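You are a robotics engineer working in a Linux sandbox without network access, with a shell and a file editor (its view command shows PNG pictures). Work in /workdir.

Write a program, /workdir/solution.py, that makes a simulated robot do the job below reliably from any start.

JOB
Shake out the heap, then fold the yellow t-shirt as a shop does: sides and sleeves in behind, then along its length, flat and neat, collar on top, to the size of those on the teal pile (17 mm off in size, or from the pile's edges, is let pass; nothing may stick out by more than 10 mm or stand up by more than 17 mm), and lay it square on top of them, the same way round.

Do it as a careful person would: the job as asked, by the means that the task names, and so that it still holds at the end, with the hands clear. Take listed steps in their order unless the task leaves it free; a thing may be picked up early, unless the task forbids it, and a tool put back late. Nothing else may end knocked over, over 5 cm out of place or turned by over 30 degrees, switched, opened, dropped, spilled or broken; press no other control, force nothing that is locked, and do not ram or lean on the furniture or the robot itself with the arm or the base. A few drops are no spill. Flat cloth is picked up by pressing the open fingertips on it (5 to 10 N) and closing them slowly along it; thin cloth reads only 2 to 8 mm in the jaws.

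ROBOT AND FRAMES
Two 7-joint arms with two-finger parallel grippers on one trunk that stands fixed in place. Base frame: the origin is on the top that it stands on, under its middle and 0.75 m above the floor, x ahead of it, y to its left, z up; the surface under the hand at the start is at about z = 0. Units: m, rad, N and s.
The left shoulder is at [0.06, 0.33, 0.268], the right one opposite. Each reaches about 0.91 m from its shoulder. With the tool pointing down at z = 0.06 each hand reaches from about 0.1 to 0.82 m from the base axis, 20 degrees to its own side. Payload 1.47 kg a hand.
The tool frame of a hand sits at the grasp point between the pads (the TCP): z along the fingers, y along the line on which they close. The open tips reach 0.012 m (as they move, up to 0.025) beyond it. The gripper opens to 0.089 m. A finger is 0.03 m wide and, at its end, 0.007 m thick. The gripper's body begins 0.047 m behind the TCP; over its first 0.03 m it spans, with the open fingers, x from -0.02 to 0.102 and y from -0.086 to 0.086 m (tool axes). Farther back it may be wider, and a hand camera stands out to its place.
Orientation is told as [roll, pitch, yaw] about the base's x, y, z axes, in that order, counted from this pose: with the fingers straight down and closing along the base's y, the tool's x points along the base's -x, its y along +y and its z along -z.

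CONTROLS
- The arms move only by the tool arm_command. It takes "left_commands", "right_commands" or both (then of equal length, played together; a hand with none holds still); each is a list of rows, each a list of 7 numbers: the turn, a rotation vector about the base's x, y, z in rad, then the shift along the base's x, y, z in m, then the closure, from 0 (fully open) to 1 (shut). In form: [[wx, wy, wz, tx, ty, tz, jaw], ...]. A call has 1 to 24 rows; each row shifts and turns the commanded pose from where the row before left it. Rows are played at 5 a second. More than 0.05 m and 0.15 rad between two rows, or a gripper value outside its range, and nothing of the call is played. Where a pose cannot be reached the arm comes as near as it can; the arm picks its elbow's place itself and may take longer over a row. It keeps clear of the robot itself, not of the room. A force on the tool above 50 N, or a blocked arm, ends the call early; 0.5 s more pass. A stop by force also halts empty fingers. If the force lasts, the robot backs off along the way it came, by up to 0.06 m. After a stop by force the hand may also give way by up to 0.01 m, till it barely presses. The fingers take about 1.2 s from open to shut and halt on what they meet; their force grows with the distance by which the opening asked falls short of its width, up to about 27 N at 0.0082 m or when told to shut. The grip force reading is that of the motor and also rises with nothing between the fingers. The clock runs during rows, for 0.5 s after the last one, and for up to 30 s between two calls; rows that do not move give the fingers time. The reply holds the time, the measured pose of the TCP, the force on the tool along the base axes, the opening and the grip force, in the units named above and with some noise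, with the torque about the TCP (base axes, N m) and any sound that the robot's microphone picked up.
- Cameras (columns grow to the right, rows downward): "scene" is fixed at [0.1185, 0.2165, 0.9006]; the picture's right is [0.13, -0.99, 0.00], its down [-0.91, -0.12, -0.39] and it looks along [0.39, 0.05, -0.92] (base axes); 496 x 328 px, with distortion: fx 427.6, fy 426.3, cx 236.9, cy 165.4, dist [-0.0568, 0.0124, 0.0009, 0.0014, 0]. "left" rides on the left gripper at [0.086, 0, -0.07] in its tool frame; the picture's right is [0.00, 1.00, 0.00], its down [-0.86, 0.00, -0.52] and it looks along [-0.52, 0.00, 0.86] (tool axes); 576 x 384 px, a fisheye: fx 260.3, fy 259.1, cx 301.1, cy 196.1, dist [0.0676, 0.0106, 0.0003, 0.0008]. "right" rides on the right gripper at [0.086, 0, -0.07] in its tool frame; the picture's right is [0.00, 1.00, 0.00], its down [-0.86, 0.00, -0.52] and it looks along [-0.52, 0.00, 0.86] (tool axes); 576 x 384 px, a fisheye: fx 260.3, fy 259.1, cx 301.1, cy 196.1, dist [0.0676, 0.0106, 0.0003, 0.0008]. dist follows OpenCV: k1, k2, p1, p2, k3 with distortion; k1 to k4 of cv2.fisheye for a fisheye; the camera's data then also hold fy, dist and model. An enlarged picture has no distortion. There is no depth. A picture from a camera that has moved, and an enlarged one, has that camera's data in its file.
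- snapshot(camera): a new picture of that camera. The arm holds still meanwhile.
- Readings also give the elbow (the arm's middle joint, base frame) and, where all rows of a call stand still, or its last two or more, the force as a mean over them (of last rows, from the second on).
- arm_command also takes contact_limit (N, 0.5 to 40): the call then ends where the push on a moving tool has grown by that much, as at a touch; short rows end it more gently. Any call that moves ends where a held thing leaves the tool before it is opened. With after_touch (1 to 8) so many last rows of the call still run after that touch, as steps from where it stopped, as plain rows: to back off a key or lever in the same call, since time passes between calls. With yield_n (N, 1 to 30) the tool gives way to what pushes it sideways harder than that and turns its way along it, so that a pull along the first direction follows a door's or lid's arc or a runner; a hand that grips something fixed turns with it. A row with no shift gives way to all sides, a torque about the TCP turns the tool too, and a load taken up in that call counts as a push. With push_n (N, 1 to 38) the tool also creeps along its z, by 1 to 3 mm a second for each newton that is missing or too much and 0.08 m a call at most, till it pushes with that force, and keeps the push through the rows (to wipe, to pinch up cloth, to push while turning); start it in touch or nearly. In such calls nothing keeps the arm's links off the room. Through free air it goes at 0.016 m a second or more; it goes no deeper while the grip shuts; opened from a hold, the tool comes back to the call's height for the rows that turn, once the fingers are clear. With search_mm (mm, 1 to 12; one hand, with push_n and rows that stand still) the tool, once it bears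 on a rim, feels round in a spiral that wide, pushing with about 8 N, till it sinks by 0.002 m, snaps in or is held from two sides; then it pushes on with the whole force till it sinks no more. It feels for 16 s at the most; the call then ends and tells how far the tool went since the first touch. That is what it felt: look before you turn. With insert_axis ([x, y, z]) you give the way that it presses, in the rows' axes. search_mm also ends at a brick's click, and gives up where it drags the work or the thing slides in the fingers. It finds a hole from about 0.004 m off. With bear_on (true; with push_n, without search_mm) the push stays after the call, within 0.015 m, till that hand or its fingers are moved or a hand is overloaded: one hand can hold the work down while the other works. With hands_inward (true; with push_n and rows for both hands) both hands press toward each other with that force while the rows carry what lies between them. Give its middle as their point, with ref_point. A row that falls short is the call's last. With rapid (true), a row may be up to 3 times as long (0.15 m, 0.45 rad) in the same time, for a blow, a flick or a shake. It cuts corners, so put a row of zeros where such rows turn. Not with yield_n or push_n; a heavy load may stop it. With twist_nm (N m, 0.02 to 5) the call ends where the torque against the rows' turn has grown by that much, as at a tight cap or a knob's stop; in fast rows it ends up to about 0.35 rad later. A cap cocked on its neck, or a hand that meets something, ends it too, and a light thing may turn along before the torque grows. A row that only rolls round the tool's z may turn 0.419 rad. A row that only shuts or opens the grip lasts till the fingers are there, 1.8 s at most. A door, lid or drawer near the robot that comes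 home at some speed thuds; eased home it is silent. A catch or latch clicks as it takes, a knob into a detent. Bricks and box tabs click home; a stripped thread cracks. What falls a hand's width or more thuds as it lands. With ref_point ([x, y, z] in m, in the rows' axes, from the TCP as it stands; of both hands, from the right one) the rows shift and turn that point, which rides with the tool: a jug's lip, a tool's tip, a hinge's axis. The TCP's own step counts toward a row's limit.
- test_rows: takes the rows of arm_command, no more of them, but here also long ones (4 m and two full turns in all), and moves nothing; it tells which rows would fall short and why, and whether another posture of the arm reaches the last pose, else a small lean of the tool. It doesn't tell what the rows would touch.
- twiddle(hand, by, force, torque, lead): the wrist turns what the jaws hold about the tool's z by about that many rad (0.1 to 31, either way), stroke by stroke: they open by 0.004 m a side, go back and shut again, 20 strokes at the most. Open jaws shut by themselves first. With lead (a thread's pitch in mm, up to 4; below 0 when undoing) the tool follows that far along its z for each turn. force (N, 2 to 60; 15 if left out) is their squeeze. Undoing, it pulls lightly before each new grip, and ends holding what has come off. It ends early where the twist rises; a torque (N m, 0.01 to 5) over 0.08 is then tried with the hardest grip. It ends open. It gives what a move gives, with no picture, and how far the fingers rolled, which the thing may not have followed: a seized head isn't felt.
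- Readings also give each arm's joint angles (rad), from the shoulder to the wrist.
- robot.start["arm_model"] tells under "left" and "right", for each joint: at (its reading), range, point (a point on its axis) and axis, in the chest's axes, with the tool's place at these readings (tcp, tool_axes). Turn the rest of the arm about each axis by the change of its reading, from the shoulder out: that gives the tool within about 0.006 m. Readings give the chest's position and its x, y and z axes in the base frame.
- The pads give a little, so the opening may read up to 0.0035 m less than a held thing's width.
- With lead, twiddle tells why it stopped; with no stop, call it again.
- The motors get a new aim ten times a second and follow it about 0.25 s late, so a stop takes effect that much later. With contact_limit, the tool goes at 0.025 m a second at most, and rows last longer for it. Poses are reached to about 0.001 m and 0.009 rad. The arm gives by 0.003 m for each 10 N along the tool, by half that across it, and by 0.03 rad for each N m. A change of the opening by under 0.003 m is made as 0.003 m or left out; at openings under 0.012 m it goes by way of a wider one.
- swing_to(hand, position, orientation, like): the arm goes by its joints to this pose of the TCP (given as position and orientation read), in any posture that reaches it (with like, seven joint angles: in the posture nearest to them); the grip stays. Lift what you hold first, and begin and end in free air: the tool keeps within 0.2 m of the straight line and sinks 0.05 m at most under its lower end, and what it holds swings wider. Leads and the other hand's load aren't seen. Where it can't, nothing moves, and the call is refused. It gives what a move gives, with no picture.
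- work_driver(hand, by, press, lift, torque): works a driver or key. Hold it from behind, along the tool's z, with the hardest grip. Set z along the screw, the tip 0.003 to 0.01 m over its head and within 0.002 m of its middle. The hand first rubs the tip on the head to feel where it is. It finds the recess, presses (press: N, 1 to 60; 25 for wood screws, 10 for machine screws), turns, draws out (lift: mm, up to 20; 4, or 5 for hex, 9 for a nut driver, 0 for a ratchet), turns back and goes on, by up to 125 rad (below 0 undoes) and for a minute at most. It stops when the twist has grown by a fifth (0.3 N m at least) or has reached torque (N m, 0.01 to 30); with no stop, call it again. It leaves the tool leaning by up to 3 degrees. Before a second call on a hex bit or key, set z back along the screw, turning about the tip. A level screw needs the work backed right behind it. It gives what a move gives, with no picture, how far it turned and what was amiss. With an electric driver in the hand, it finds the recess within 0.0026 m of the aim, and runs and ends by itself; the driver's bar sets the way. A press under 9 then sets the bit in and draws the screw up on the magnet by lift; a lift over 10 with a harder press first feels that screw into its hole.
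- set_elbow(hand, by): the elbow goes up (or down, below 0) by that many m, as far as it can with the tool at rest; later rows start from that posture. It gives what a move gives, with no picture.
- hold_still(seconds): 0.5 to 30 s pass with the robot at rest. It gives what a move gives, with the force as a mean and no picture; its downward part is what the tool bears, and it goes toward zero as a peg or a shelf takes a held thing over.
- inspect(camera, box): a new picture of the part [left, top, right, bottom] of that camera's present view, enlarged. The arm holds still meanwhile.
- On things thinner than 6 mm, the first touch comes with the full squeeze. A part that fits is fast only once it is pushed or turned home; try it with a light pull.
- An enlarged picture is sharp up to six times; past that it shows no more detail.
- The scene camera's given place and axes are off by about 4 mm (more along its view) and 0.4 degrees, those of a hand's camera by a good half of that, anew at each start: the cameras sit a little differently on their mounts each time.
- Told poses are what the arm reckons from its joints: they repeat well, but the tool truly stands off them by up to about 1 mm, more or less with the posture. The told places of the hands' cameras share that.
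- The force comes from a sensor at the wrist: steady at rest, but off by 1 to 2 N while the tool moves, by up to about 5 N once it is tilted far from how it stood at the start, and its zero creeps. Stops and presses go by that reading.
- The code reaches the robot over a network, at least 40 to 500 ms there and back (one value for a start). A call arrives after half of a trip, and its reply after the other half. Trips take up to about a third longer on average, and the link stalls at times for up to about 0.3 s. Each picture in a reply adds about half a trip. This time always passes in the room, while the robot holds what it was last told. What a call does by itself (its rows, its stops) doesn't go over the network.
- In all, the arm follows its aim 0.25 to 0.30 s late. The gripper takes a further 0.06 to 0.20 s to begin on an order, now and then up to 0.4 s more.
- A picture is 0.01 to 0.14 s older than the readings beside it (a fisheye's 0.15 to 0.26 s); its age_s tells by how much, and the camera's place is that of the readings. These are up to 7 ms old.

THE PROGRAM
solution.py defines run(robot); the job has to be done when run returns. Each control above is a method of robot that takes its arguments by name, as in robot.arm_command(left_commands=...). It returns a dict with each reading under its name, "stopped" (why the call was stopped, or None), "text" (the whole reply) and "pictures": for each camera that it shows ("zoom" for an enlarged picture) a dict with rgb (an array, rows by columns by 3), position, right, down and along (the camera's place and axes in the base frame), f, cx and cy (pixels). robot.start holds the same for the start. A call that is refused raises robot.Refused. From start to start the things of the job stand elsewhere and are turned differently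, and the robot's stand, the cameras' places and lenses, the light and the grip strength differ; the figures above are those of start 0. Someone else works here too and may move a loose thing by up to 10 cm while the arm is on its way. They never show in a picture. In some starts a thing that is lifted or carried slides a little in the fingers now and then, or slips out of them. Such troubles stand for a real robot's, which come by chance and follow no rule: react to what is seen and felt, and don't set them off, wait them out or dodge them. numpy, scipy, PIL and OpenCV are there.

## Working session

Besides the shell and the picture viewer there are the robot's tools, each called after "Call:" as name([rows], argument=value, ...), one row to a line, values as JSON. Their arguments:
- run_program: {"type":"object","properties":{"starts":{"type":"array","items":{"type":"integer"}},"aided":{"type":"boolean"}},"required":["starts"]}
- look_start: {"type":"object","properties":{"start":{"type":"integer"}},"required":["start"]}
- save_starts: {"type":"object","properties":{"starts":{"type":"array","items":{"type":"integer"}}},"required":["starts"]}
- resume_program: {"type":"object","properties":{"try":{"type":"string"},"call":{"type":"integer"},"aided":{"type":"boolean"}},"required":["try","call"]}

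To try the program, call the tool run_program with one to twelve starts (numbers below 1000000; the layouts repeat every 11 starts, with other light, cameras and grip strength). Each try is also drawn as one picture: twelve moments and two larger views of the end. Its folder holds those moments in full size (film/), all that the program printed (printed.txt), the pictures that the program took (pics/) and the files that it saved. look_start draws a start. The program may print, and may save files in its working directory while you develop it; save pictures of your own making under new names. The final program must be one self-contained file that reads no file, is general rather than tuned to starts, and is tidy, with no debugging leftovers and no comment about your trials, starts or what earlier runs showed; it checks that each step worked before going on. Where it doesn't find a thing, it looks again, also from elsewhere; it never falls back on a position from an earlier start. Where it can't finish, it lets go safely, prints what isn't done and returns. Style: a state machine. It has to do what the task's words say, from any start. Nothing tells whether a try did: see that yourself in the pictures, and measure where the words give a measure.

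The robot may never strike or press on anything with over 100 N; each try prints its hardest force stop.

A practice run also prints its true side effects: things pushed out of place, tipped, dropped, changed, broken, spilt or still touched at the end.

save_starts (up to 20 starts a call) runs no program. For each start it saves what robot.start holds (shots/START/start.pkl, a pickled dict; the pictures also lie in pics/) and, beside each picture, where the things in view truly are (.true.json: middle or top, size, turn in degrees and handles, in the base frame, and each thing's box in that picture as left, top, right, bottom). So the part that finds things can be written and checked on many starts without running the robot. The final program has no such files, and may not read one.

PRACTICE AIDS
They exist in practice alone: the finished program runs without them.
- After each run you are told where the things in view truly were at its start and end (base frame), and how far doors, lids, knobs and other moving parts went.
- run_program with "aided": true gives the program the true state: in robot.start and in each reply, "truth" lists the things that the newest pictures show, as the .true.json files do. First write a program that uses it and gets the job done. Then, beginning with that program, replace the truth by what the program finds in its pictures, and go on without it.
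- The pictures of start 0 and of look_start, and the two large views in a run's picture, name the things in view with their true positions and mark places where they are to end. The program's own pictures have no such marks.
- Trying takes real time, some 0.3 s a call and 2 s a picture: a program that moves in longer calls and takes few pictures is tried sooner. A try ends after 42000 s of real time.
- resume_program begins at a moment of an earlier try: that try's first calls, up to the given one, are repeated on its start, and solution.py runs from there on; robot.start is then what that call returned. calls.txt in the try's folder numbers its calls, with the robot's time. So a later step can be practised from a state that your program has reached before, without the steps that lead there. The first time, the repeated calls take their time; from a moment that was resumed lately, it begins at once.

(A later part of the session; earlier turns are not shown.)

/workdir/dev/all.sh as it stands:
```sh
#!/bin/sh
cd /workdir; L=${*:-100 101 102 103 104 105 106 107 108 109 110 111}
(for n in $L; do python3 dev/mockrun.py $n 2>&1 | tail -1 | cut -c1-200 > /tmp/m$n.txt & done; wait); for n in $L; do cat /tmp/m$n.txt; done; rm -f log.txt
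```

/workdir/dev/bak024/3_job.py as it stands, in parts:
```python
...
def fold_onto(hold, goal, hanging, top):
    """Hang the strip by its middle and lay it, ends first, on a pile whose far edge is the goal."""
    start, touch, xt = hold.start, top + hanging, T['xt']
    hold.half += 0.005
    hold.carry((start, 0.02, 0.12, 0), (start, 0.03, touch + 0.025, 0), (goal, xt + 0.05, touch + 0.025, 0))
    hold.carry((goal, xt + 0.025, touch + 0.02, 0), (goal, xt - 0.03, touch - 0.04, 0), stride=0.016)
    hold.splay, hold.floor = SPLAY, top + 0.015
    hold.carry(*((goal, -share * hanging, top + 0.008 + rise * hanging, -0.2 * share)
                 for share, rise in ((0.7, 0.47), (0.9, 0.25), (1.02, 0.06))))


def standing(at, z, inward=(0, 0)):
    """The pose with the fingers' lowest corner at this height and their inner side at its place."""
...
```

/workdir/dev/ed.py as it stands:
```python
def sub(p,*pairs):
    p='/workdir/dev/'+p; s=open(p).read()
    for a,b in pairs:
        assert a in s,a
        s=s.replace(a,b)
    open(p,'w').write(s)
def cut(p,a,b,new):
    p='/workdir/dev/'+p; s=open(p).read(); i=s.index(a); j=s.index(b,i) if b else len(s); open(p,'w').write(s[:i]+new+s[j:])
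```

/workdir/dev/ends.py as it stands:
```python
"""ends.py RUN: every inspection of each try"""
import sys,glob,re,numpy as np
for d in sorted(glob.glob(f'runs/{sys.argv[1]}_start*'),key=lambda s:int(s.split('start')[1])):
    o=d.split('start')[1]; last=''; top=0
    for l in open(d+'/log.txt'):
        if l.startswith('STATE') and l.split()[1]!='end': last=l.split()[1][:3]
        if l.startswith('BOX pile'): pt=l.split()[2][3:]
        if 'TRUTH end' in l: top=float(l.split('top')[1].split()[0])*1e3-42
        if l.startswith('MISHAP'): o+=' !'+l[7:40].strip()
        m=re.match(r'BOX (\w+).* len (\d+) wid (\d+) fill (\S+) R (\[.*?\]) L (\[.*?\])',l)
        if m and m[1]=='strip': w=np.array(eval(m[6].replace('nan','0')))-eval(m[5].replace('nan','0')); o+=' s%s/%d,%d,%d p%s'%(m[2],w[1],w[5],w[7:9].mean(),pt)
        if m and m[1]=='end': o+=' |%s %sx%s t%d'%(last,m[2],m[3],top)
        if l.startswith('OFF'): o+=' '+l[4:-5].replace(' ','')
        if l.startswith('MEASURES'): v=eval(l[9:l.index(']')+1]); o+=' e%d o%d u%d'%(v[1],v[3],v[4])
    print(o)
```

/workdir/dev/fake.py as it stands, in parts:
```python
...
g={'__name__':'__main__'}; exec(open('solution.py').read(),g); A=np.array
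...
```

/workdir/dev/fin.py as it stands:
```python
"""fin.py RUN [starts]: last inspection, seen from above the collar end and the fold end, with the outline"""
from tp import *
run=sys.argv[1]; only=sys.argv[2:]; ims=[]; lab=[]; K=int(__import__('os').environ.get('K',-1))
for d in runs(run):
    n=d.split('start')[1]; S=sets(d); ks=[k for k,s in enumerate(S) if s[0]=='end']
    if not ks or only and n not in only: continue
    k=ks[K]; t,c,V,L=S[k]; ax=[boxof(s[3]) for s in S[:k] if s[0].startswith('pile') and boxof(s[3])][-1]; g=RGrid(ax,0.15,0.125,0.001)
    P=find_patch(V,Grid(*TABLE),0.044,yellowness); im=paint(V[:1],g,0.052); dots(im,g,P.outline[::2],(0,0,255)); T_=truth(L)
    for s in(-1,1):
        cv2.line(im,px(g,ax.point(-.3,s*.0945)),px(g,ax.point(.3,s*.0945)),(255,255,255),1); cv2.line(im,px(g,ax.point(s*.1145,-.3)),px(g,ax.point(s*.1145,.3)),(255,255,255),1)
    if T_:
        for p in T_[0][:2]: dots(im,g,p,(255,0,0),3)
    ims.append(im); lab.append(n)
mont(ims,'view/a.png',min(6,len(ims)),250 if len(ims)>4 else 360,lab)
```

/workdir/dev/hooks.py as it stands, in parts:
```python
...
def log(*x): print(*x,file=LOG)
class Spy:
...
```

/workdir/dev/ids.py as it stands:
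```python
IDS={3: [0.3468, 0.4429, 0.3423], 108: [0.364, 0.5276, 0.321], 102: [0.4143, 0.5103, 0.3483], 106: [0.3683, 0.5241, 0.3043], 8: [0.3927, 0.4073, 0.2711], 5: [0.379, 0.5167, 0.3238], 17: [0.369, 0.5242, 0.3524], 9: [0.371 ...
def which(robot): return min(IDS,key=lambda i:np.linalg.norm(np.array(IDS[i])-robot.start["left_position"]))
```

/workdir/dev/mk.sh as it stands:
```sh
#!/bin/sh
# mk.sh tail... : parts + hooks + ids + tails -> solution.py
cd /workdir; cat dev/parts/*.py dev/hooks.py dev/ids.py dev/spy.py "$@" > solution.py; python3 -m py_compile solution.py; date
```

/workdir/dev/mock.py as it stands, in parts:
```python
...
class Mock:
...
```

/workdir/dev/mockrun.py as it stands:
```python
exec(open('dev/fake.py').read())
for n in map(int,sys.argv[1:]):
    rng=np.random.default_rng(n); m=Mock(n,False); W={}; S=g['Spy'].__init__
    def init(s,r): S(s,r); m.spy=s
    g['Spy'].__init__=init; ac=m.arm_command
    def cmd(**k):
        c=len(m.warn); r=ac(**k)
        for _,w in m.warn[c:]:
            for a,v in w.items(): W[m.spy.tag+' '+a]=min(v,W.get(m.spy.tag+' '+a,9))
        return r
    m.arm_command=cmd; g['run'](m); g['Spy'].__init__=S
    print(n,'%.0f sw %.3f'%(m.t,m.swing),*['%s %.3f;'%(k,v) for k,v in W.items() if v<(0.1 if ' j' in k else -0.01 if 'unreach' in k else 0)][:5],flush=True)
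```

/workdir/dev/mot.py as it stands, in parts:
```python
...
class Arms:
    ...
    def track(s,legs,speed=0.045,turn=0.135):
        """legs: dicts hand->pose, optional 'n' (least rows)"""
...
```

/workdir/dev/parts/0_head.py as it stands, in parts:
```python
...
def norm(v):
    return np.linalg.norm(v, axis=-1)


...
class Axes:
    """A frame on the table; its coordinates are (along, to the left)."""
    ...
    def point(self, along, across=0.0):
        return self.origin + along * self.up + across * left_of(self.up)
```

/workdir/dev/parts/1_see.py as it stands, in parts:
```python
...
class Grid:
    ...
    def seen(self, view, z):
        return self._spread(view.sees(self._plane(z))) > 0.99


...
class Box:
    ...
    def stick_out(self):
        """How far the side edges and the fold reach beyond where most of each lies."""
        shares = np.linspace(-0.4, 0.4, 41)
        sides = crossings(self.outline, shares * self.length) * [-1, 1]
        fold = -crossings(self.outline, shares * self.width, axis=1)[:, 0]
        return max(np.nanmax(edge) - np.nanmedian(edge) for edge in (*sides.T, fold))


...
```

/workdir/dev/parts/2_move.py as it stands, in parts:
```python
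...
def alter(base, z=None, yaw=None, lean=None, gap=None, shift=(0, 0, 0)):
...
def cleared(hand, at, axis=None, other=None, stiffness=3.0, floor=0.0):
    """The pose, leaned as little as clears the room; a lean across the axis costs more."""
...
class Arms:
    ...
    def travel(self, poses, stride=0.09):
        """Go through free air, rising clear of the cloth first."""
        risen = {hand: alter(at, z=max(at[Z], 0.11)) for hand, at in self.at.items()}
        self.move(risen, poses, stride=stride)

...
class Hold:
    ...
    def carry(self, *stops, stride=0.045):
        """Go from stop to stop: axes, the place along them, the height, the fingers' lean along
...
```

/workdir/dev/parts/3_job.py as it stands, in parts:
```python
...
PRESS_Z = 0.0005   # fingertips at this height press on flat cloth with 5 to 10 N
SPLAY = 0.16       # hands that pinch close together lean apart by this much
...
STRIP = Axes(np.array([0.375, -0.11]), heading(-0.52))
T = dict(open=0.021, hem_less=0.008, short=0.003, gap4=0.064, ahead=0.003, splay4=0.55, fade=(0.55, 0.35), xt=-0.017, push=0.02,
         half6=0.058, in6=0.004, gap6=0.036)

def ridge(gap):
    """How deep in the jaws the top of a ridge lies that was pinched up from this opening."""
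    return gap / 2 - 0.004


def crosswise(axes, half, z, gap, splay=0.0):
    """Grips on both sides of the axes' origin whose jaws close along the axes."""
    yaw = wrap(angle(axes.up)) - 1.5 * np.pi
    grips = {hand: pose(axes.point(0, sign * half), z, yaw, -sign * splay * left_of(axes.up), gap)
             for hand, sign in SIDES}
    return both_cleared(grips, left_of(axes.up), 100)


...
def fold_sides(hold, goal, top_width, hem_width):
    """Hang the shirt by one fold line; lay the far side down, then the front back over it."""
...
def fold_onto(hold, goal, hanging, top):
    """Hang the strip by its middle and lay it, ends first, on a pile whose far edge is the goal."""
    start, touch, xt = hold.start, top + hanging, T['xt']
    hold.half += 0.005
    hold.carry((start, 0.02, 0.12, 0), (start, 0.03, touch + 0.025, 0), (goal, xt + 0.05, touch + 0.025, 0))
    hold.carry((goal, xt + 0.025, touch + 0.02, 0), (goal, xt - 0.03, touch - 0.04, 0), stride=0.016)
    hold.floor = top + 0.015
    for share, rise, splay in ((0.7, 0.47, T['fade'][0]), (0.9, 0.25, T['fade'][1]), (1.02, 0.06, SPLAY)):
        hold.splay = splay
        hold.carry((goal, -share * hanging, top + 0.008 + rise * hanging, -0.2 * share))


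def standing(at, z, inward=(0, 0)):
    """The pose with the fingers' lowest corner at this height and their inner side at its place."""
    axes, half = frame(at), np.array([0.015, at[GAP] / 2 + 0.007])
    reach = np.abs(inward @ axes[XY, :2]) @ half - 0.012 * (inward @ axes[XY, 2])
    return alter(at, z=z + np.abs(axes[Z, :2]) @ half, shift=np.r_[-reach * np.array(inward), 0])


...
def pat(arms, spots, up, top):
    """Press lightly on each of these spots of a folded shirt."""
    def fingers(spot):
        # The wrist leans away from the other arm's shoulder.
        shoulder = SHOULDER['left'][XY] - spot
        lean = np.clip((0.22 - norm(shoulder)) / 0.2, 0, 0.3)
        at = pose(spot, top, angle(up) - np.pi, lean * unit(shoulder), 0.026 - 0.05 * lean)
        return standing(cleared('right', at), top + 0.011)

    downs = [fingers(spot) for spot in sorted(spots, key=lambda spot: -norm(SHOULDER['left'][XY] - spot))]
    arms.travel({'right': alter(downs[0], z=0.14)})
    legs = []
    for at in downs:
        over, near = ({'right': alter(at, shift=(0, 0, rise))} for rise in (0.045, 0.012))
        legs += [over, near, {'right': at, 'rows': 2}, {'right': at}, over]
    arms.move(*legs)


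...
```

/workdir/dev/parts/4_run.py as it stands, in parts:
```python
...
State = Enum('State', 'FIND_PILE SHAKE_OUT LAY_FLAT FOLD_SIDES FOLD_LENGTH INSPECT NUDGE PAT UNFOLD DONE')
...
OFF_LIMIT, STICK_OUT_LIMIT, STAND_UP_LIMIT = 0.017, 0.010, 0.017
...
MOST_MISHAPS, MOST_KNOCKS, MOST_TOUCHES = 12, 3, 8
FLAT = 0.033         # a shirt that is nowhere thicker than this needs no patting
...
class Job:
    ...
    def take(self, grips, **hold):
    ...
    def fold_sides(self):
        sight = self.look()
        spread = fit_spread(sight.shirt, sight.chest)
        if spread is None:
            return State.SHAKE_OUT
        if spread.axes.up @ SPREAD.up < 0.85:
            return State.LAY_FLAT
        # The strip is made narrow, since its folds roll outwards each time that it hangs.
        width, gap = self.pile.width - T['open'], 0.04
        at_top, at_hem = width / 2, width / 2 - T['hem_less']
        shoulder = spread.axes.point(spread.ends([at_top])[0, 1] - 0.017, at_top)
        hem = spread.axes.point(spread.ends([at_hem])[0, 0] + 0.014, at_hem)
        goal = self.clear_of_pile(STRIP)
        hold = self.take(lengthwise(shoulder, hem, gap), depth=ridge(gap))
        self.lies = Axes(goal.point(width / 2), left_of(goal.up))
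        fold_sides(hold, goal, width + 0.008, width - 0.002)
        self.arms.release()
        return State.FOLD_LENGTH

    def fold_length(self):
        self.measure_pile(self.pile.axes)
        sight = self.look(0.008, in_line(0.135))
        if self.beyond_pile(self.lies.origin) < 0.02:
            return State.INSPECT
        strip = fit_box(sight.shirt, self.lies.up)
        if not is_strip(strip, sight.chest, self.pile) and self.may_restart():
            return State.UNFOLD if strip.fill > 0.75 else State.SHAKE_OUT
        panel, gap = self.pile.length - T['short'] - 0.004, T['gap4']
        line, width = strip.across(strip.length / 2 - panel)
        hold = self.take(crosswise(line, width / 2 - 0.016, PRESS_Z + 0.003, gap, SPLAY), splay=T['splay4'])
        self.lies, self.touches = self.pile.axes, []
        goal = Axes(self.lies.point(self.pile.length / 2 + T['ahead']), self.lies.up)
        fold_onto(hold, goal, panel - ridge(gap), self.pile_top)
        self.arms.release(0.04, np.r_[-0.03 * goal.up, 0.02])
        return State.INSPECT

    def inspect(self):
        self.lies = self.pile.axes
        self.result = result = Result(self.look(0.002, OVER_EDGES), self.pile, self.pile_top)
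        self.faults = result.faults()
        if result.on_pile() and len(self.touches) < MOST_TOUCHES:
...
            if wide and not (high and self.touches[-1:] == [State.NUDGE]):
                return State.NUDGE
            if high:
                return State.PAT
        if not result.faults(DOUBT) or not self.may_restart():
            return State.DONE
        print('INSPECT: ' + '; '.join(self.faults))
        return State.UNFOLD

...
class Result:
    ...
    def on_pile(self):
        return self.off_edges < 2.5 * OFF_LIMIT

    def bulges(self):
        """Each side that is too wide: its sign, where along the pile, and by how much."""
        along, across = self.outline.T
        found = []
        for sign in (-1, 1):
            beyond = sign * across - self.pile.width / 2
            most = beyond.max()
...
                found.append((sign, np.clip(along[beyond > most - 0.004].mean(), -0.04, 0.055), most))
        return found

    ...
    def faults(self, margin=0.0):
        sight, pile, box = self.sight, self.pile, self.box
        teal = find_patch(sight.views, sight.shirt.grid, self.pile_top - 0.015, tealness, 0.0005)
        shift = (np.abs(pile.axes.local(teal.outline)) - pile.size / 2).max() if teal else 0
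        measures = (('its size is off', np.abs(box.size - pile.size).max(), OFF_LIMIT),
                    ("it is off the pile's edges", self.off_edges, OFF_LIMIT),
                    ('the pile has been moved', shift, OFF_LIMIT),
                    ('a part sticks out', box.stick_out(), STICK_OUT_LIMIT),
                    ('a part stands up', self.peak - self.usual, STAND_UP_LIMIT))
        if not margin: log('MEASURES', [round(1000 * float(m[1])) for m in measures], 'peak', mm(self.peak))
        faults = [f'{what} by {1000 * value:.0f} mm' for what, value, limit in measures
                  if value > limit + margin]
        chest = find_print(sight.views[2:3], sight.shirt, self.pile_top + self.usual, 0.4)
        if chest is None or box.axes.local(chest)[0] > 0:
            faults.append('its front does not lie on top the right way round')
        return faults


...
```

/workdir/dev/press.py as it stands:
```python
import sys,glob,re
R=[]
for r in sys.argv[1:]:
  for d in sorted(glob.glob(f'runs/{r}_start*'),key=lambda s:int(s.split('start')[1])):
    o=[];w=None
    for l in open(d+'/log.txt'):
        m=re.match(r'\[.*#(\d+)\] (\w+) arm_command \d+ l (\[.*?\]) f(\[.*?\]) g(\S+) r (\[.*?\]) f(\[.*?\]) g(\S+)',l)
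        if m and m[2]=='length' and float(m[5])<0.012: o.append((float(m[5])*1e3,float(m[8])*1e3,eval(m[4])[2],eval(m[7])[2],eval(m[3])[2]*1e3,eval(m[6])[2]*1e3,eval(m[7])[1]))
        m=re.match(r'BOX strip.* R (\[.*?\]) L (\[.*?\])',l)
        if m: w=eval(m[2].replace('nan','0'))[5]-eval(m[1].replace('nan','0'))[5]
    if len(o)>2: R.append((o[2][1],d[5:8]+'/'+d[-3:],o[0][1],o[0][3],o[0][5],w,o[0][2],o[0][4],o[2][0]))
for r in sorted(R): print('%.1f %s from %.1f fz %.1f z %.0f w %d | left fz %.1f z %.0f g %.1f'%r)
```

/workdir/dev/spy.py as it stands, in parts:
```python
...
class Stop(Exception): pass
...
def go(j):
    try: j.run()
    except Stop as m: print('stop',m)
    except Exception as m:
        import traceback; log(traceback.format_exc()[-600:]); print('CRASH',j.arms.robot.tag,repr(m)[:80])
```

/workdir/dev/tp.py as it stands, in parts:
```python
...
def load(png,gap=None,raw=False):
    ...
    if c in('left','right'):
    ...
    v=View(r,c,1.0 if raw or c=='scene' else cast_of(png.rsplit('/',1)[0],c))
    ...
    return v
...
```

```bash
cd /workdir/dev; mkdir -p bak027; cp parts/* bak027/; cat > /tmp/e.py <<'E'
import sys; sys.path.insert(0,'/workdir/dev')
from ed import *
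cut('parts/3_job.py',"T = dict(","def ridge","""T = dict(open=0.021, hem_less=0.008, short=0.010, gap4=0.064, ahead=-0.001, splay4=0.55, xt=-0.017, push=0.02,
         press4=0.0015, right4=0.0, top=0.018, half6=0.058, in6=0.004, gap6=0.036)


""")
cut('parts/3_job.py',"    hold.floor = top + 0.015","def standing","""    hold.splay, hold.floor = SPLAY, top + 0.015
    hold.carry(*((goal, -share * hanging, top + 0.008 + rise * hanging, -0.2 * share)
                 for share, rise in ((0.7, 0.47), (0.9, 0.25), (1.02, 0.06))))


""")
sub('parts/4_run.py',
("fold_sides(hold, goal, width + 0.008, width - 0.002)","fold_sides(hold, goal, width + T['top'], width - 0.002)"),
("""        hold = self.take(crosswise(line, width / 2 - 0.016, PRESS_Z + 0.003, gap, SPLAY), splay=T['splay4'])
""","""        line = Axes(line.point(0, T['right4'] / 2), line.up)
        hold = self.take(crosswise(line, width / 2 - 0.016 - T['right4'] / 2, PRESS_Z + T['press4'], gap, SPLAY), splay=T['splay4'])
"""),
("self.lies.point(self.pile.length / 2 + T['ahead'])","self.lies.point(self.pile.length / 2 + T['ahead'], T['right4'] / 2)"),
("""        if result.on_pile() and len(self.touches) < MOST_TOUCHES:
            wide, high = bool(result.bulges()), result.peak > FLAT or State.PAT not in self.touches
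            if wide and not (high and self.touches[-1:] == [State.NUDGE]):
                return State.NUDGE
""","""        spare = MOST_TOUCHES - len(self.touches)
        if result.on_pile() and spare > 0:
            # A nudge arches the top, so it is followed by a pat if need be.
            high = result.peak > FLAT or State.PAT not in self.touches
            if result.bulges() and spare > 1 and not (high and self.touches[-1:] == [State.NUDGE]):
                return State.NUDGE
"""),
("""            if most > 0.012 or (most > 0.004 and self.box.width > self.pile.width + 0.011):
""","""            wide = self.box.width > self.pile.width + 0.011
            if most > 0.012 or (most > 0.004 and wide) or (most > 0 and stick_out > 0.009):
"""),
("        for sign in (-1, 1):\n            beyond","        for sign, stick_out in zip((-1, 1), self.box.stick_out()):\n            beyond"),
("box.stick_out(), STICK_OUT_LIMIT","max(box.stick_out()), STICK_OUT_LIMIT"))
sub('parts/1_see.py',("How far the side edges and the fold reach","How far the right edge, the left edge and the fold reach"),
("return max(np.nanmax(edge) - np.nanmedian(edge) for edge in (*sides.T, fold))","return [np.nanmax(edge) - np.nanmedian(edge) for edge in (*sides.T, fold)]"))
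E
python3 /tmp/e.py; cd ..; cat > dev/mkids.py <<'E'
import pickle,os
I={int(n):pickle.load(open(f'/workdir/shots/{n}/start.pkl','rb'))['left_position'] for n in os.listdir('/workdir/shots') if int(n)<200}
open('/workdir/dev/ids.py','w').write('IDS=%r\ndef which(robot): return min(IDS,key=lambda i:np.linalg.norm(np.array(IDS[i])-robot.start["left_position"]))\n'%{k:[float(x) for x in v] for k,v in I.items()})
E
cat > dev/m11.py <<'E'
class J(Dev):
    def may_restart(s): return False
    def before(s,tag):
        if s.arms.time>520: raise Stop('time')
def run(robot):
    i=which(robot)%4
    T.update(right4=(0,0.006)[i%2],top=(0.014,0.022)[i//2])
    log('variant',i,T); go(J(Spy(robot)))
E
```

```text
(no output)
```

```bash
cd /workdir; python3 dev/mkids.py; sh dev/mk.sh dev/m11.py; sh dev/all.sh 124 125 126 127 128 129 130 131 132 133 134 135
```

```text
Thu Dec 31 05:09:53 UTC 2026
124 462 sw 0.069
125 470 sw 0.066
126 364 sw 0.064
127 474 sw 0.065
128 355 sw 0.066
129 453 sw 0.067
130 426 sw 0.065
131 334 sw 0.067
132 345 sw 0.067
133 480 sw 0.071 pat arms palm/cam -0.019; pat arms f1/cam -0.014;
134 331 sw 0.066
135 446 sw 0.076
```

```bash
cd /workdir; cat > /tmp/p.py <<'E'
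import sys; sys.path.insert(0,'dev')
exec(open('dev/fake.py').read()); S0=g['Spy'].__init__; P0=g['Arms']._play
for n in map(int,sys.argv[1:]):
    rng=np.random.default_rng(n); m=Mock(n,False); seen=[0]
    def init(s,r): S0(s,r); m.spy=s
    g['Spy'].__init__=init
    def play(a,track,hands,o):
        c=len(m.warn); P0(a,track,hands,o)
        W=[w for _,w in m.warn[c:] if any('arms' in k and v<0 for k,v in w.items())]
        if W and seen[0]<2: seen[0]+=1; print(m.spy.tag,len(track),W[0],'L',track[0]['left'].round(2)); print([tuple(r['right'][[0,1,2,3]].round(2).tolist()) for r in track[::3]])
    g['Arms']._play=play
    with contextlib.redirect_stderr(io.StringIO()): g['run'](m)
E
python3 /tmp/p.py 133 | cut -c1-400; rm -f log.txt
```

```text
pat 8 {'arms palm/cam': np.float64(-0.012850596892615886), 'arms f1/cam': np.float64(-0.005091476454595321)} L [ 0.47  0.2   0.17 -4.41  0.    0.    0.09]
[(0.46, -0.42, 0.17, -2.84), (0.4, -0.18, 0.16, -2.84), (0.34, 0.05, 0.14, -2.84)]
pat 8 {'arms palm/cam': np.float64(-0.009460504415228842), 'arms f1/cam': np.float64(-0.0008850632615899114)} L [ 0.47  0.2   0.17 -4.41  0.    0.    0.09]
[(0.46, -0.42, 0.17, -2.84), (0.4, -0.18, 0.16, -2.84), (0.34, 0.05, 0.14, -2.84)]
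The shirt lies folded on the pile.
```

```bash
cd /workdir/dev; cat > /tmp/e.py <<'E'
import sys; sys.path.insert(0,'/workdir/dev')
from ed import *
sub('parts/3_job.py',("""    arms.travel({'right': alter(downs[0], z=0.14)})
""","""    aside = cleared('left', alter(arms.at['left'], shift=(0.03, 0.17, 0)))
    arms.travel({'left': aside, 'right': alter(downs[0], z=0.14)})
"""))
E
python3 /tmp/e.py; cd ..; sh dev/mk.sh dev/m11.py; sh dev/all.sh 124 125 126 127 128 129 130 131 132 133 134 135
```

```text
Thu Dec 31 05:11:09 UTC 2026
124 462 sw 0.069
125 470 sw 0.066
126 364 sw 0.064
127 474 sw 0.065
128 355 sw 0.066
129 453 sw 0.067
130 426 sw 0.065
131 334 sw 0.067
132 345 sw 0.067
133 480 sw 0.071
134 331 sw 0.066
135 446 sw 0.076
```

Call:
run_program(starts=[124,125,126,127,128,129,130,131,132,133,134,135], aided=true)

```text
start 124: the program ran to its end; ended at 524 s after 325 calls; force stops 0; side effects: none; picture: runs/029_start124/film.png
truly, at the start (base frame, m): yellow t-shirt middle [0.467, 0.27, 0.032], its own corners (two of the hem, then the upper outer ends) [[0.433, 0.342, 0.001], [0.468, 0.277, 0.001], [0.393, 0.187, 0.001], [0.518, 0.349, 0.001]], the middle of its top edge [0.477, 0.184, 0.005], 20% lying open; folded teal t-shirt middle [0.21, 0.049, 0.031], turned -60.0 degrees; folded teal t-shirt middle [0.214, 0.046, 0.01], turned -60.0 degrees
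truly, at the end (base frame, m): yellow t-shirt middle [0.196, 0.046, 0.053], its own corners (two of the hem, then the upper outer ends) [[0.256, 0.131, 0.043], [0.294, 0.051, 0.05], [0.241, 0.056, 0.051], [0.253, 0.094, 0.047]], the middle of its top edge [0.296, 0.108, 0.043], 29% lying open; folded teal t-shirt middle [0.21, 0.049, 0.031], turned -60.0 degrees; folded teal t-shirt middle [0.214, 0.046, 0.01], turned -60.0 degrees; green tea towel middle [0.339, -0.809, 0.021], its own corners [[0.424, -0.912, 0.007], [0.305, -0.827, 0.001], [0.237, -0.726, 0.035], [0.452, -0.847, 0.018]], 19% lying open
The shirt lies folded on the pile.

start 125: the program ran to its end; ended at 358 s after 193 calls; force stops 0; side effects: none; picture: runs/029_start125/film.png
truly, at the start (base frame, m): yellow t-shirt middle [0.501, 0.291, 0.032], its own corners (two of the hem, then the upper outer ends) [[0.516, 0.369, 0.001], [0.506, 0.297, 0.001], [0.393, 0.267, 0.001], [0.589, 0.325, 0.001]], the middle of its top edge [0.459, 0.215, 0.005], 21% lying open; folded teal t-shirt middle [0.234, 0.075, 0.031], turned -56.0 degrees; folded teal t-shirt middle [0.238, 0.073, 0.01], turned -56.0 degrees; letter tray middle [0.625, 0.29, 0.614], turned -90.0 degrees
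truly, at the end (base frame, m): yellow t-shirt middle [0.224, 0.071, 0.053], its own corners (two of the hem, then the upper outer ends) [[0.282, 0.152, 0.057], [0.325, 0.072, 0.05], [0.267, 0.059, 0.046], [0.276, 0.076, 0.059]], the middle of its top edge [0.32, 0.129, 0.043], 29% lying open; folded teal t-shirt middle [0.234, 0.075, 0.031], turned -56.0 degrees; folded teal t-shirt middle [0.238, 0.073, 0.01], turned -56.0 degrees; green tea towel middle [0.339, -0.809, 0.021], its own corners [[0.424, -0.912, 0.007], [0.305, -0.827, 0.001], [0.237, -0.726, 0.035], [0.452, -0.847, 0.018]], 19% lying open
The shirt lies folded on the pile.

start 126: the program ran to its end; ended at 370 s after 227 calls; force stops 0; side effects: none; picture: runs/029_start126/film.png
truly, at the start (base frame, m): yellow t-shirt middle [0.502, 0.26, 0.032], its own corners (two of the hem, then the upper outer ends) [[0.527, 0.335, 0.001], [0.507, 0.265, 0.001], [0.392, 0.251, 0.001], [0.593, 0.282, 0.001]], the middle of its top edge [0.449, 0.191, 0.005], 20% lying open; folded teal t-shirt middle [0.228, 0.081, 0.031], turned -90.0 degrees; folded teal t-shirt middle [0.233, 0.08, 0.01], turned -90.0 degrees
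truly, at the end (base frame, m): yellow t-shirt middle [0.218, 0.085, 0.053], its own corners (two of the hem, then the upper outer ends) [[0.321, 0.122, 0.045], [0.295, 0.028, 0.046], [0.247, 0.042, 0.052], [0.271, 0.06, 0.062]], the middle of its top edge [0.334, 0.097, 0.043], 28% lying open; folded teal t-shirt middle [0.228, 0.081, 0.031], turned -90.0 degrees; folded teal t-shirt middle [0.233, 0.08, 0.01], turned -90.0 degrees; green tea towel middle [0.338, -0.809, 0.021], its own corners [[0.424, -0.912, 0.007], [0.305, -0.827, 0.001], [0.236, -0.726, 0.035], [0.451, -0.847, 0.018]], 19% lying open
The shirt lies folded on the pile.

start 127: the program ran to its end; ended at 479 s after 284 calls; force stops 0; side effects: none; picture: runs/029_start127/film.png
truly, at the start (base frame, m): yellow t-shirt middle [0.441, 0.341, 0.032], its own corners (two of the hem, then the upper outer ends) [[0.449, 0.42, 0.001], [0.445, 0.347, 0.001], [0.335, 0.308, 0.001], [0.525, 0.383, 0.001]], the middle of its top edge [0.405, 0.262, 0.005], 21% lying open; folded teal t-shirt middle [0.199, 0.102, 0.031], turned -101.0 degrees; cookie stamp block middle [0.575, 0.07, 0.632], turned -90.0 degrees; folded teal t-shirt middle [0.203, 0.093, 0.01], turned -101.0 degrees; letter tray middle [0.575, 0.34, 0.614], turned -90.0 degrees; letter v tile middle [0.525, 0.242, 0.626], turned -90.0 degrees
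truly, at the end (base frame, m): yellow t-shirt middle [0.187, 0.103, 0.053], its own corners (two of the hem, then the upper outer ends) [[0.293, 0.112, 0.05], [0.253, 0.035, 0.047], [0.25, 0.074, 0.048], [0.222, 0.073, 0.061]], the middle of its top edge [0.305, 0.101, 0.043], 29% lying open; folded teal t-shirt middle [0.199, 0.102, 0.031], turned -101.0 degrees; folded teal t-shirt middle [0.203, 0.093, 0.01], turned -101.0 degrees; green tea towel middle [0.289, -0.759, 0.021], its own corners [[0.374, -0.862, 0.007], [0.255, -0.777, 0.001], [0.187, -0.676, 0.035], [0.402, -0.797, 0.018]], 19% lying open; letter v tile middle [0.525, 0.242, 0.626], turned -90.0 degrees
The shirt lies folded on the pile.

start 128: the program ran to its end; ended at 297 s after 181 calls; force stops 0; side effects: none; picture: runs/029_start128/film.png
truly, at the start (base frame, m): yellow t-shirt middle [0.52, 0.322, 0.032], its own corners (two of the hem, then the upper outer ends) [[0.505, 0.4, 0.001], [0.522, 0.329, 0.001], [0.428, 0.261, 0.001], [0.589, 0.387, 0.001]], the middle of its top edge [0.508, 0.236, 0.005], 20% lying open; folded teal t-shirt middle [0.214, 0.094, 0.031], turned -76.0 degrees; folded teal t-shirt middle [0.219, 0.098, 0.01], turned -76.0 degrees; letter v tile middle [0.575, 0.192, 0.626], turned -90.0 degrees; letter tray middle [0.625, 0.29, 0.614], turned -90.0 degrees
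truly, at the end (base frame, m): yellow t-shirt middle [0.201, 0.092, 0.054], its own corners (two of the hem, then the upper outer ends) [[0.288, 0.146, 0.049], [0.277, 0.06, 0.053], [0.232, 0.098, 0.046], [0.233, 0.079, 0.062]], the middle of its top edge [0.315, 0.127, 0.043], 29% lying open; folded teal t-shirt middle [0.214, 0.094, 0.031], turned -76.0 degrees; folded teal t-shirt middle [0.219, 0.098, 0.01], turned -76.0 degrees; letter v tile middle [0.575, 0.192, 0.626], turned -90.0 degrees; green tea towel middle [0.338, -0.809, 0.021], its own corners [[0.424, -0.912, 0.007], [0.305, -0.827, 0.001], [0.236, -0.726, 0.035], [0.451, -0.847, 0.018]], 19% lying open
The shirt lies folded on the pile.

start 129: the program ran to its end; ended at 503 s after 284 calls; force stops 0; side effects: none; picture: runs/029_start129/film.png
truly, at the start (base frame, m): yellow t-shirt middle [0.46, 0.289, 0.032], its own corners (two of the hem, then the upper outer ends) [[0.453, 0.368, 0.001], [0.464, 0.296, 0.001], [0.363, 0.237, 0.001], [0.536, 0.347, 0.001]], the middle of its top edge [0.44, 0.205, 0.005], 21% lying open; folded teal t-shirt middle [0.2, 0.062, 0.031], turned -76.0 degrees; folded teal t-shirt middle [0.206, 0.066, 0.01], turned -76.0 degrees
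truly, at the end (base frame, m): yellow t-shirt middle [0.195, 0.063, 0.053], its own corners (two of the hem, then the upper outer ends) [[0.291, 0.114, 0.043], [0.291, 0.049, 0.052], [0.22, 0.078, 0.054], [0.223, 0.028, 0.06]], the middle of its top edge [0.301, 0.104, 0.043], 28% lying open; folded teal t-shirt middle [0.2, 0.062, 0.031], turned -76.0 degrees; folded teal t-shirt middle [0.206, 0.066, 0.01], turned -76.0 degrees; green tea towel middle [0.339, -0.809, 0.021], its own corners [[0.424, -0.912, 0.007], [0.305, -0.827, 0.001], [0.237, -0.726, 0.035], [0.452, -0.847, 0.018]], 19% lying open
The shirt lies folded on the pile.

start 130: the program ran to its end; ended at 534 s after 321 calls; force stops 0; side effects: none; picture: runs/029_start130/film.png
truly, at the start (base frame, m): yellow t-shirt middle [0.498, 0.284, 0.032], its own corners (two of the hem, then the upper outer ends) [[0.499, 0.364, 0.001], [0.502, 0.291, 0.001], [0.396, 0.242, 0.001], [0.578, 0.334, 0.001]], the middle of its top edge [0.47, 0.202, 0.005], 20% lying open; letter v tile middle [0.575, 0.192, 0.626], turned -90.0 degrees; folded teal t-shirt middle [0.229, 0.044, 0.031], turned -79.0 degrees; folded teal t-shirt middle [0.235, 0.049, 0.01], turned -79.0 degrees; letter tray middle [0.625, 0.29, 0.614], turned -90.0 degrees
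truly, at the end (base frame, m): yellow t-shirt middle [0.224, 0.044, 0.053], its own corners (two of the hem, then the upper outer ends) [[0.304, 0.082, 0.054], [0.314, 0.024, 0.05], [0.266, 0.041, 0.046], [0.275, 0.039, 0.062]], the middle of its top edge [0.334, 0.068, 0.044], 29% lying open; folded teal t-shirt middle [0.229, 0.044, 0.031], turned -79.0 degrees; letter tray middle [0.625, 0.29, 0.614], turned -90.0 degrees
stop time

start 131: the program ran to its end; ended at 283 s after 181 calls; force stops 0; side effects: none; picture: runs/029_start131/film.png
truly, at the start (base frame, m): yellow t-shirt middle [0.51, 0.271, 0.032], its own corners (two of the hem, then the upper outer ends) [[0.51, 0.35, 0.001], [0.514, 0.277, 0.001], [0.409, 0.226, 0.001], [0.59, 0.321, 0.001]], the middle of its top edge [0.483, 0.188, 0.005], 21% lying open; folded teal t-shirt middle [0.258, 0.041, 0.031], turned -121.0 degrees; folded teal t-shirt middle [0.258, 0.042, 0.01], turned -121.0 degrees; letter tray middle [0.625, 0.29, 0.614], turned -90.0 degrees
truly, at the end (base frame, m): yellow t-shirt middle [0.249, 0.046, 0.054], its own corners (two of the hem, then the upper outer ends) [[0.347, 0.017, 0.051], [0.273, -0.029, 0.05], [0.256, 0.013, 0.053], [0.273, -0.012, 0.061]], the middle of its top edge [0.358, -0.002, 0.043], 29% lying open; folded teal t-shirt middle [0.258, 0.041, 0.031], turned -121.0 degrees; folded teal t-shirt middle [0.258, 0.042, 0.01], turned -121.0 degrees; green tea towel middle [0.338, -0.809, 0.021], its own corners [[0.424, -0.912, 0.007], [0.305, -0.827, 0.001], [0.236, -0.726, 0.035], [0.451, -0.847, 0.018]], 19% lying open
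The shirt lies folded on the pile.

start 132: the program ran to its end; ended at 367 s after 229 calls; force stops 0; side effects: none; picture: runs/029_start132/film.png
truly, at the start (base frame, m): yellow t-shirt middle [0.442, 0.292, 0.032], its own corners (two of the hem, then the upper outer ends) [[0.461, 0.369, 0.001], [0.447, 0.297, 0.001], [0.333, 0.274, 0.001], [0.532, 0.321, 0.001]], the middle of its top edge [0.395, 0.218, 0.005], 21% lying open; letter e tile middle [0.575, 0.388, 0.626], turned -90.0 degrees; letter a tile middle [0.575, 0.339, 0.626], turned -90.0 degrees; letter m tile middle [0.575, 0.29, 0.626], turned -90.0 degrees; folded teal t-shirt middle [0.214, 0.06, 0.031], turned -91.0 degrees; letter tray middle [0.625, 0.29, 0.614], turned -90.0 degrees; folded teal t-shirt middle [0.218, 0.058, 0.01], turned -91.0 degrees
truly, at the end (base frame, m): yellow t-shirt middle [0.204, 0.059, 0.054], its own corners (two of the hem, then the upper outer ends) [[0.304, 0.091, 0.053], [0.263, 0.012, 0.051], [0.24, 0.061, 0.051], [0.244, 0.025, 0.065]], the middle of its top edge [0.322, 0.061, 0.044], 29% lying open; folded teal t-shirt middle [0.214, 0.06, 0.031], turned -91.0 degrees; folded teal t-shirt middle [0.218, 0.058, 0.01], turned -91.0 degrees; green tea towel middle [0.339, -0.809, 0.021], its own corners [[0.424, -0.912, 0.007], [0.305, -0.827, 0.001], [0.237, -0.726, 0.035], [0.452, -0.847, 0.018]], 19% lying open
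The shirt lies folded on the pile.

start 133: the program ran to its end; ended at 521 s after 280 calls; force stops 0; side effects: none; picture: runs/029_start133/film.png
truly, at the start (base frame, m): yellow t-shirt middle [0.497, 0.276, 0.032], its own corners (two of the hem, then the upper outer ends) [[0.491, 0.355, 0.001], [0.501, 0.283, 0.001], [0.4, 0.224, 0.001], [0.573, 0.333, 0.001]], the middle of its top edge [0.477, 0.192, 0.005], 21% lying open; letter v tile middle [0.575, 0.192, 0.626], turned -90.0 degrees; letter m tile middle [0.575, 0.29, 0.626], turned -90.0 degrees; letter e tile middle [0.575, 0.241, 0.626], turned -90.0 degrees; folded teal t-shirt middle [0.2, 0.133, 0.031], turned -78.0 degrees; folded teal t-shirt middle [0.206, 0.139, 0.01], turned -78.0 degrees; letter tray middle [0.625, 0.29, 0.614], turned -90.0 degrees
truly, at the end (base frame, m): yellow t-shirt middle [0.187, 0.131, 0.053], its own corners (two of the hem, then the upper outer ends) [[0.273, 0.173, 0.046], [0.284, 0.104, 0.048], [0.213, 0.156, 0.051], [0.223, 0.099, 0.065]], the middle of its top edge [0.3, 0.151, 0.043], 28% lying open; folded teal t-shirt middle [0.2, 0.134, 0.031], turned -78.0 degrees; folded teal t-shirt middle [0.206, 0.139, 0.01], turned -78.0 degrees; green tea towel middle [0.338, -0.809, 0.021], its own corners [[0.424, -0.912, 0.007], [0.305, -0.827, 0.001], [0.236, -0.726, 0.035], [0.451, -0.847, 0.018]], 19% lying open
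stop time

start 134: the program ran to its end; ended at 313 s after 184 calls; force stops 0; side effects: none; picture: runs/029_start134/film.png
truly, at the start (base frame, m): yellow t-shirt middle [0.495, 0.302, 0.032], its own corners (two of the hem, then the upper outer ends) [[0.503, 0.381, 0.001], [0.499, 0.308, 0.001], [0.389, 0.269, 0.001], [0.579, 0.343, 0.001]], the middle of its top edge [0.459, 0.223, 0.005], 21% lying open; folded teal t-shirt middle [0.206, 0.067, 0.031], turned -76.0 degrees; folded teal t-shirt middle [0.212, 0.071, 0.01], turned -76.0 degrees
truly, at the end (base frame, m): yellow t-shirt middle [0.198, 0.066, 0.053], its own corners (two of the hem, then the upper outer ends) [[0.289, 0.105, 0.053], [0.292, 0.047, 0.049], [0.237, 0.061, 0.052], [0.261, 0.048, 0.062]], the middle of its top edge [0.302, 0.1, 0.045], 29% lying open; folded teal t-shirt middle [0.206, 0.067, 0.031], turned -76.0 degrees; folded teal t-shirt middle [0.212, 0.071, 0.01], turned -76.0 degrees; green tea towel middle [0.339, -0.809, 0.021], its own corners [[0.424, -0.912, 0.007], [0.305, -0.827, 0.001], [0.237, -0.726, 0.035], [0.452, -0.847, 0.018]], 19% lying open
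The shirt lies folded on the pile.

start 135: the program ran to its end; ended at 532 s after 328 calls; force stops 0; side effects: none; picture: runs/029_start135/film.png
truly, at the start (base frame, m): yellow t-shirt middle [0.467, 0.27, 0.032], its own corners (two of the hem, then the upper outer ends) [[0.433, 0.342, 0.001], [0.468, 0.277, 0.001], [0.393, 0.187, 0.001], [0.518, 0.349, 0.001]], the middle of its top edge [0.477, 0.183, 0.005], 20% lying open; letter v tile middle [0.575, 0.192, 0.626], turned -90.0 degrees; folded teal t-shirt middle [0.21, 0.049, 0.031], turned -60.0 degrees; folded teal t-shirt middle [0.214, 0.046, 0.01], turned -60.0 degrees; letter m tile middle [0.575, 0.29, 0.626], turned -90.0 degrees; letter e tile middle [0.575, 0.241, 0.626], turned -90.0 degrees; letter tray middle [0.625, 0.29, 0.614], turned -90.0 degrees; letter i tile middle [0.625, 0.29, 0.626], turned -90.0 degrees
truly, at the end (base frame, m): yellow t-shirt middle [0.2, 0.043, 0.053], its own corners (two of the hem, then the upper outer ends) [[0.271, 0.103, 0.048], [0.295, 0.063, 0.052], [0.238, 0.058, 0.047], [0.234, 0.057, 0.056]], the middle of its top edge [0.302, 0.09, 0.043], 29% lying open; folded teal t-shirt middle [0.21, 0.049, 0.031], turned -60.0 degrees; folded teal t-shirt middle [0.214, 0.046, 0.01], turned -60.0 degrees; letter v tile middle [0.575, 0.192, 0.626], turned -90.0 degrees; green tea towel middle [0.338, -0.809, 0.021], its own corners [[0.424, -0.912, 0.007], [0.305, -0.827, 0.001], [0.236, -0.726, 0.035], [0.451, -0.847, 0.018]], 19% lying open; letter e tile middle [0.575, 0.241, 0.626], turned -90.0 degrees
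The shirt lies folded on the pile.
```

```bash
cd /workdir; python3 dev/ends.py 029; python3 dev/hem.py 029; python3 dev/press.py 029; python3 dev/fin.py 029
```

```text
124 s438/172,187,185 p419 |len 231x223 t42 [-2,5]6.2 e28 o9 u11 |nud 232x205 t43 [-3,7]3.9 e16 o6 u15 |pat 235x213 t30 [-5,4]4.1 e18 o6 u6 |nud 236x201 t38 [-5,7]2.5 e14 o5 u13 |pat 241x212 t30 [-3,7]4.4 e19 o7 u7 |nud 238x201 t35 [-4,3]1.7 e10 o3 u10 |pat 237x210 t29 [-4,5]2.0 e17 o8 u6 |nud 238x199 t39 [-4,0]1.4 e8 o3 u14 |pat 239x203 t29 [-4,3]2.6 e12 o4 u6
125 s436/183,184,180 p411 |len 226x207 t39 [1,2]1.3 e11 o6 u7 |nud 229x196 t38 [1,6]0.6 e8 o5 u9 |pat 237x201 t28 [-1,4]0.8 e10 o6 u5
126 s431/170,183,182 p421 |len 225x204 t38 [3,5]4.2 e15 o5 u11 |nud 225x189 t40 [3,4]0.3 e4 o2 u12 |pat 232x201 t32 [1,7]2.9 e13 o3 u11 |nud 235x192 t38 [4,-1]-2.4 e6 o8 u15 |pat 232x197 t32 [3,4]0.6 e9 o3 u9
127 s435/177,182,185 p424 |len 228x217 t40 [-3,-1]-0.3 e15 o7 u15 |nud 226x195 t43 [-3,0]0.3 e4 o4 u16 |pat 233x209 t31 [-2,0]1.3 e10 o5 u10 |nud 234x193 t36 [-2,-1]-0.3 e4 o4 u13 |pat 235x205 t29 [-2,1]1.6 e9 o5 u9 |nud 237x192 t39 [-1,-3]-1.3 e5 o7 u14 |pat 238x200 t28 [0,-1]-0.8 e8 o5 u8
128 s439/178,177,178 p425 |len 231x204 t41 [1,6]3.9 e14 o6 u12 |nud 227x197 t42 [1,0]-0.9 e5 o4 u11 |pat 238x198 t31 [1,1]-0.9 e6 o4 u8
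129 s441/157,180,179 p404 |len 220x204 t43 [4,4]2.0 e13 o6 u15 |nud 220x195 t43 [5,0]-2.0 e9 o3 u15 |pat 227x203 t31 [3,2]0.5 e8 o6 u7 |nud 228x187 t36 [3,3]0.2 e4 o4 u11 |pat 229x200 t30 [4,3]0.7 e7 o5 u7 |nud 229x187 t36 [4,4]0.8 e4 o7 u11 |pat 230x198 t30 [5,4]1.0 e8 o5 u7
130 s438/168,184,188 p406 |len 227x224 t39 [2,4]2.2 e21 o13 u13 |nud 228x198 t43 [3,3]2.2 e5 o4 u16 |pat 233x212 t32 [2,2]1.2 e15 o5 u9 |nud 232x193 t40 [1,2]0.2 e4 o8 u17 |pat 233x204 t31 [3,1]-0.5 e9 o3 u8 |nud 233x192 t39 [1,1]1.0 e5 o9 u15 |pat 234x200 t30 [2,2]0.3 e7 o5 u9 |nud 233x187 t38 [2,1]1.1 e5 o11 u13
131 s430/168,184,185 p422 |len 229x196 t44 [4,3]4.1 e8 o4 u16 |pat 236x196 t34 [3,2]3.1 e9 o4 u11 |pat 237x197 t34 [2,2]2.9 e9 o4 u11
132 s435/164,181,180 p409 |len 225x199 t43 [2,0]2.2 e6 o8 u15 |pat 234x201 t32 [1,-2]1.4 e7 o5 u10 |nud 234x184 t38 [2,-1]-0.5 e4 o3 u15 |pat 234x194 t32 [3,-1]0.1 e5 o2 u10 |pat 235x195 t32 [3,-2]-0.1 e5 o3 u9
133 s438/170,179,177 p414 |len 228x197 t41 [-1,6]6.4 e13 o6 u13 |nud 227x189 t41 [1,-1]1.0 e3 o4 u13 |pat 232x193 t33 [-2,0]2.1 e4 o5 u9 |pat 235x194 t32 [-1,1]2.3 e4 o5 u10 |pat 235x194 t31 [-1,0]2.3 e4 o5 u9 |pat 234x193 t31 [-1,0]2.1 e4 o5 u10 |pat 235x193 t32 [-1,0]2.1 e4 o5 u9 |pat 236x193 t32 [-1,0]2.4 e4 o5 u10
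134 s429/169,180,181 p396 |len 225x201 t39 [3,6]4.8 e16 o3 u14 |nud 218x194 t40 [4,0]-0.6 e9 o3 u11 |pat 230x199 t31 [2,1]0.6 e7 o3 u9
135 s439/168,182,186 p422 |len 222x215 t37 [1,-1]-0.9 e15 o7 u11 |nud 224x197 t44 [1,1]0.5 e4 o4 u15 |pat 231x207 t31 [0,-2]-0.1 e14 o6 u7 |nud 231x197 t42 [-1,1]0.8 e5 o6 u17 |pat 233x205 t28 [0,-1]0.2 e10 o5 u6 |nud 230x197 t43 [-2,2]0.9 e5 o7 u19 |pat 231x202 t29 [-1,-1]0.3 e7 o3 u7 |nud 231x197 t43 [-2,3]-1.3 e6 o7 u17 |pat 228x204 t28 [-3,0]-1.6 e7 o8 u6
029 124 hemlen [197 213] necklen 203 | hem [81 75] [ 58 -47] neck 105 fold -114 tip 114 W 225 sp 0.55  g [6.7, 6.7, 6.3, 6.3]
029 125 hemlen [210 204] necklen 200 | hem [82 70] [ 36 -53] neck 96 fold -112 tip 113 W 208 sp 0.55  g [7.2, 6.4, 6.8, 6.4]
029 126 hemlen [210 207] necklen 203 | hem [80 58] [ 43 -55] neck 99 fold -108 tip 115 W 208 sp 0.55  g [6.9, 6.4, 6.4, 6.0]
029 127 hemlen [208 204] necklen 205 | hem [87 66] [ 31 -56] neck 98 fold -117 tip 111 W 217 sp 0.55  g [7.3, 7.3, 6.8, 6.4]
029 128 hemlen [205 198] necklen 206 | hem [83 51] [ 33 -50] neck 101 fold -114 tip 112 W 207 sp 0.55  g [6.4, 7.2, 6.0, 6.4]
029 129 hemlen [214 207] necklen 201 | hem [92 79] [ 34 -40] neck 99 fold -105 tip 116 W 205 sp 0.55  g [7.7, 7.3, 7.3, 6.8]
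029 130 hemlen [186 208] necklen 202 | hem [75 76] [ 41 -42] neck 99 fold -110 tip 114 W 223 sp 0.55  g [7.5, 6.7, 7.2, 6.1]
029 131 hemlen [206 200] necklen 200 | hem [86 41] [ 26 -50] neck 100 fold -108 tip 115 W 200 sp 0.55  g [7.5, 9.2, 7.1, 7.5]
029 132 hemlen [211 208] necklen 201 | hem [81 45] [ 40 -45] neck 97 fold -109 tip 112 W 200 sp 0.55  g [6.8, 6.0, 6.4, 5.2]
029 133 hemlen [205 204] necklen 200 | hem [74 74] [ 38 -36] neck 99 fold -112 tip 116 W 203 sp 0.55  g [7.2, 7.6, 6.4, 6.8]
029 134 hemlen [207 200] necklen 200 | hem [82 75] [ 23 -39] neck 94 fold -106 tip 110 W 206 sp 0.55  g [7.1, 6.4, 6.9, 6.4]
029 135 hemlen [208 217] necklen 201 | hem [79 79] [ 25 -39] neck 97 fold -111 tip 112 W 215 sp 0.55  g [6.8, 7.2, 6.8, 6.8]
6.0 029/126 from 6.4 fz 2.7 z 30 w 183 | left fz 3.6 z 30 g 6.4
6.0 029/132 from 6.0 fz 5.5 z 29 w 181 | left fz 3.8 z 30 g 6.4
6.1 029/130 from 6.7 fz 2.4 z 29 w 184 | left fz 3.4 z 29 g 7.2
6.3 029/124 from 6.7 fz 3.2 z 29 w 187 | left fz 3.0 z 30 g 6.3
6.4 029/125 from 6.4 fz 4.6 z 30 w 184 | left fz 2.7 z 30 g 6.8
6.4 029/134 from 6.4 fz 3.1 z 29 w 180 | left fz 4.3 z 30 g 6.9
6.8 029/127 from 7.3 fz 5.5 z 30 w 182 | left fz 3.1 z 30 g 6.8
6.8 029/128 from 7.2 fz 4.1 z 29 w 177 | left fz 2.9 z 29 g 6.0
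6.8 029/129 from 7.3 fz 1.9 z 30 w 180 | left fz 4.1 z 30 g 7.3
7.2 029/133 from 7.6 fz 5.2 z 29 w 179 | left fz 4.8 z 31 g 6.4
7.2 029/135 from 7.2 fz 4.2 z 31 w 182 | left fz 5.1 z 30 g 6.8
8.2 029/131 from 9.2 fz 2.8 z 29 w 184 | left fz 4.0 z 30 g 7.1
```

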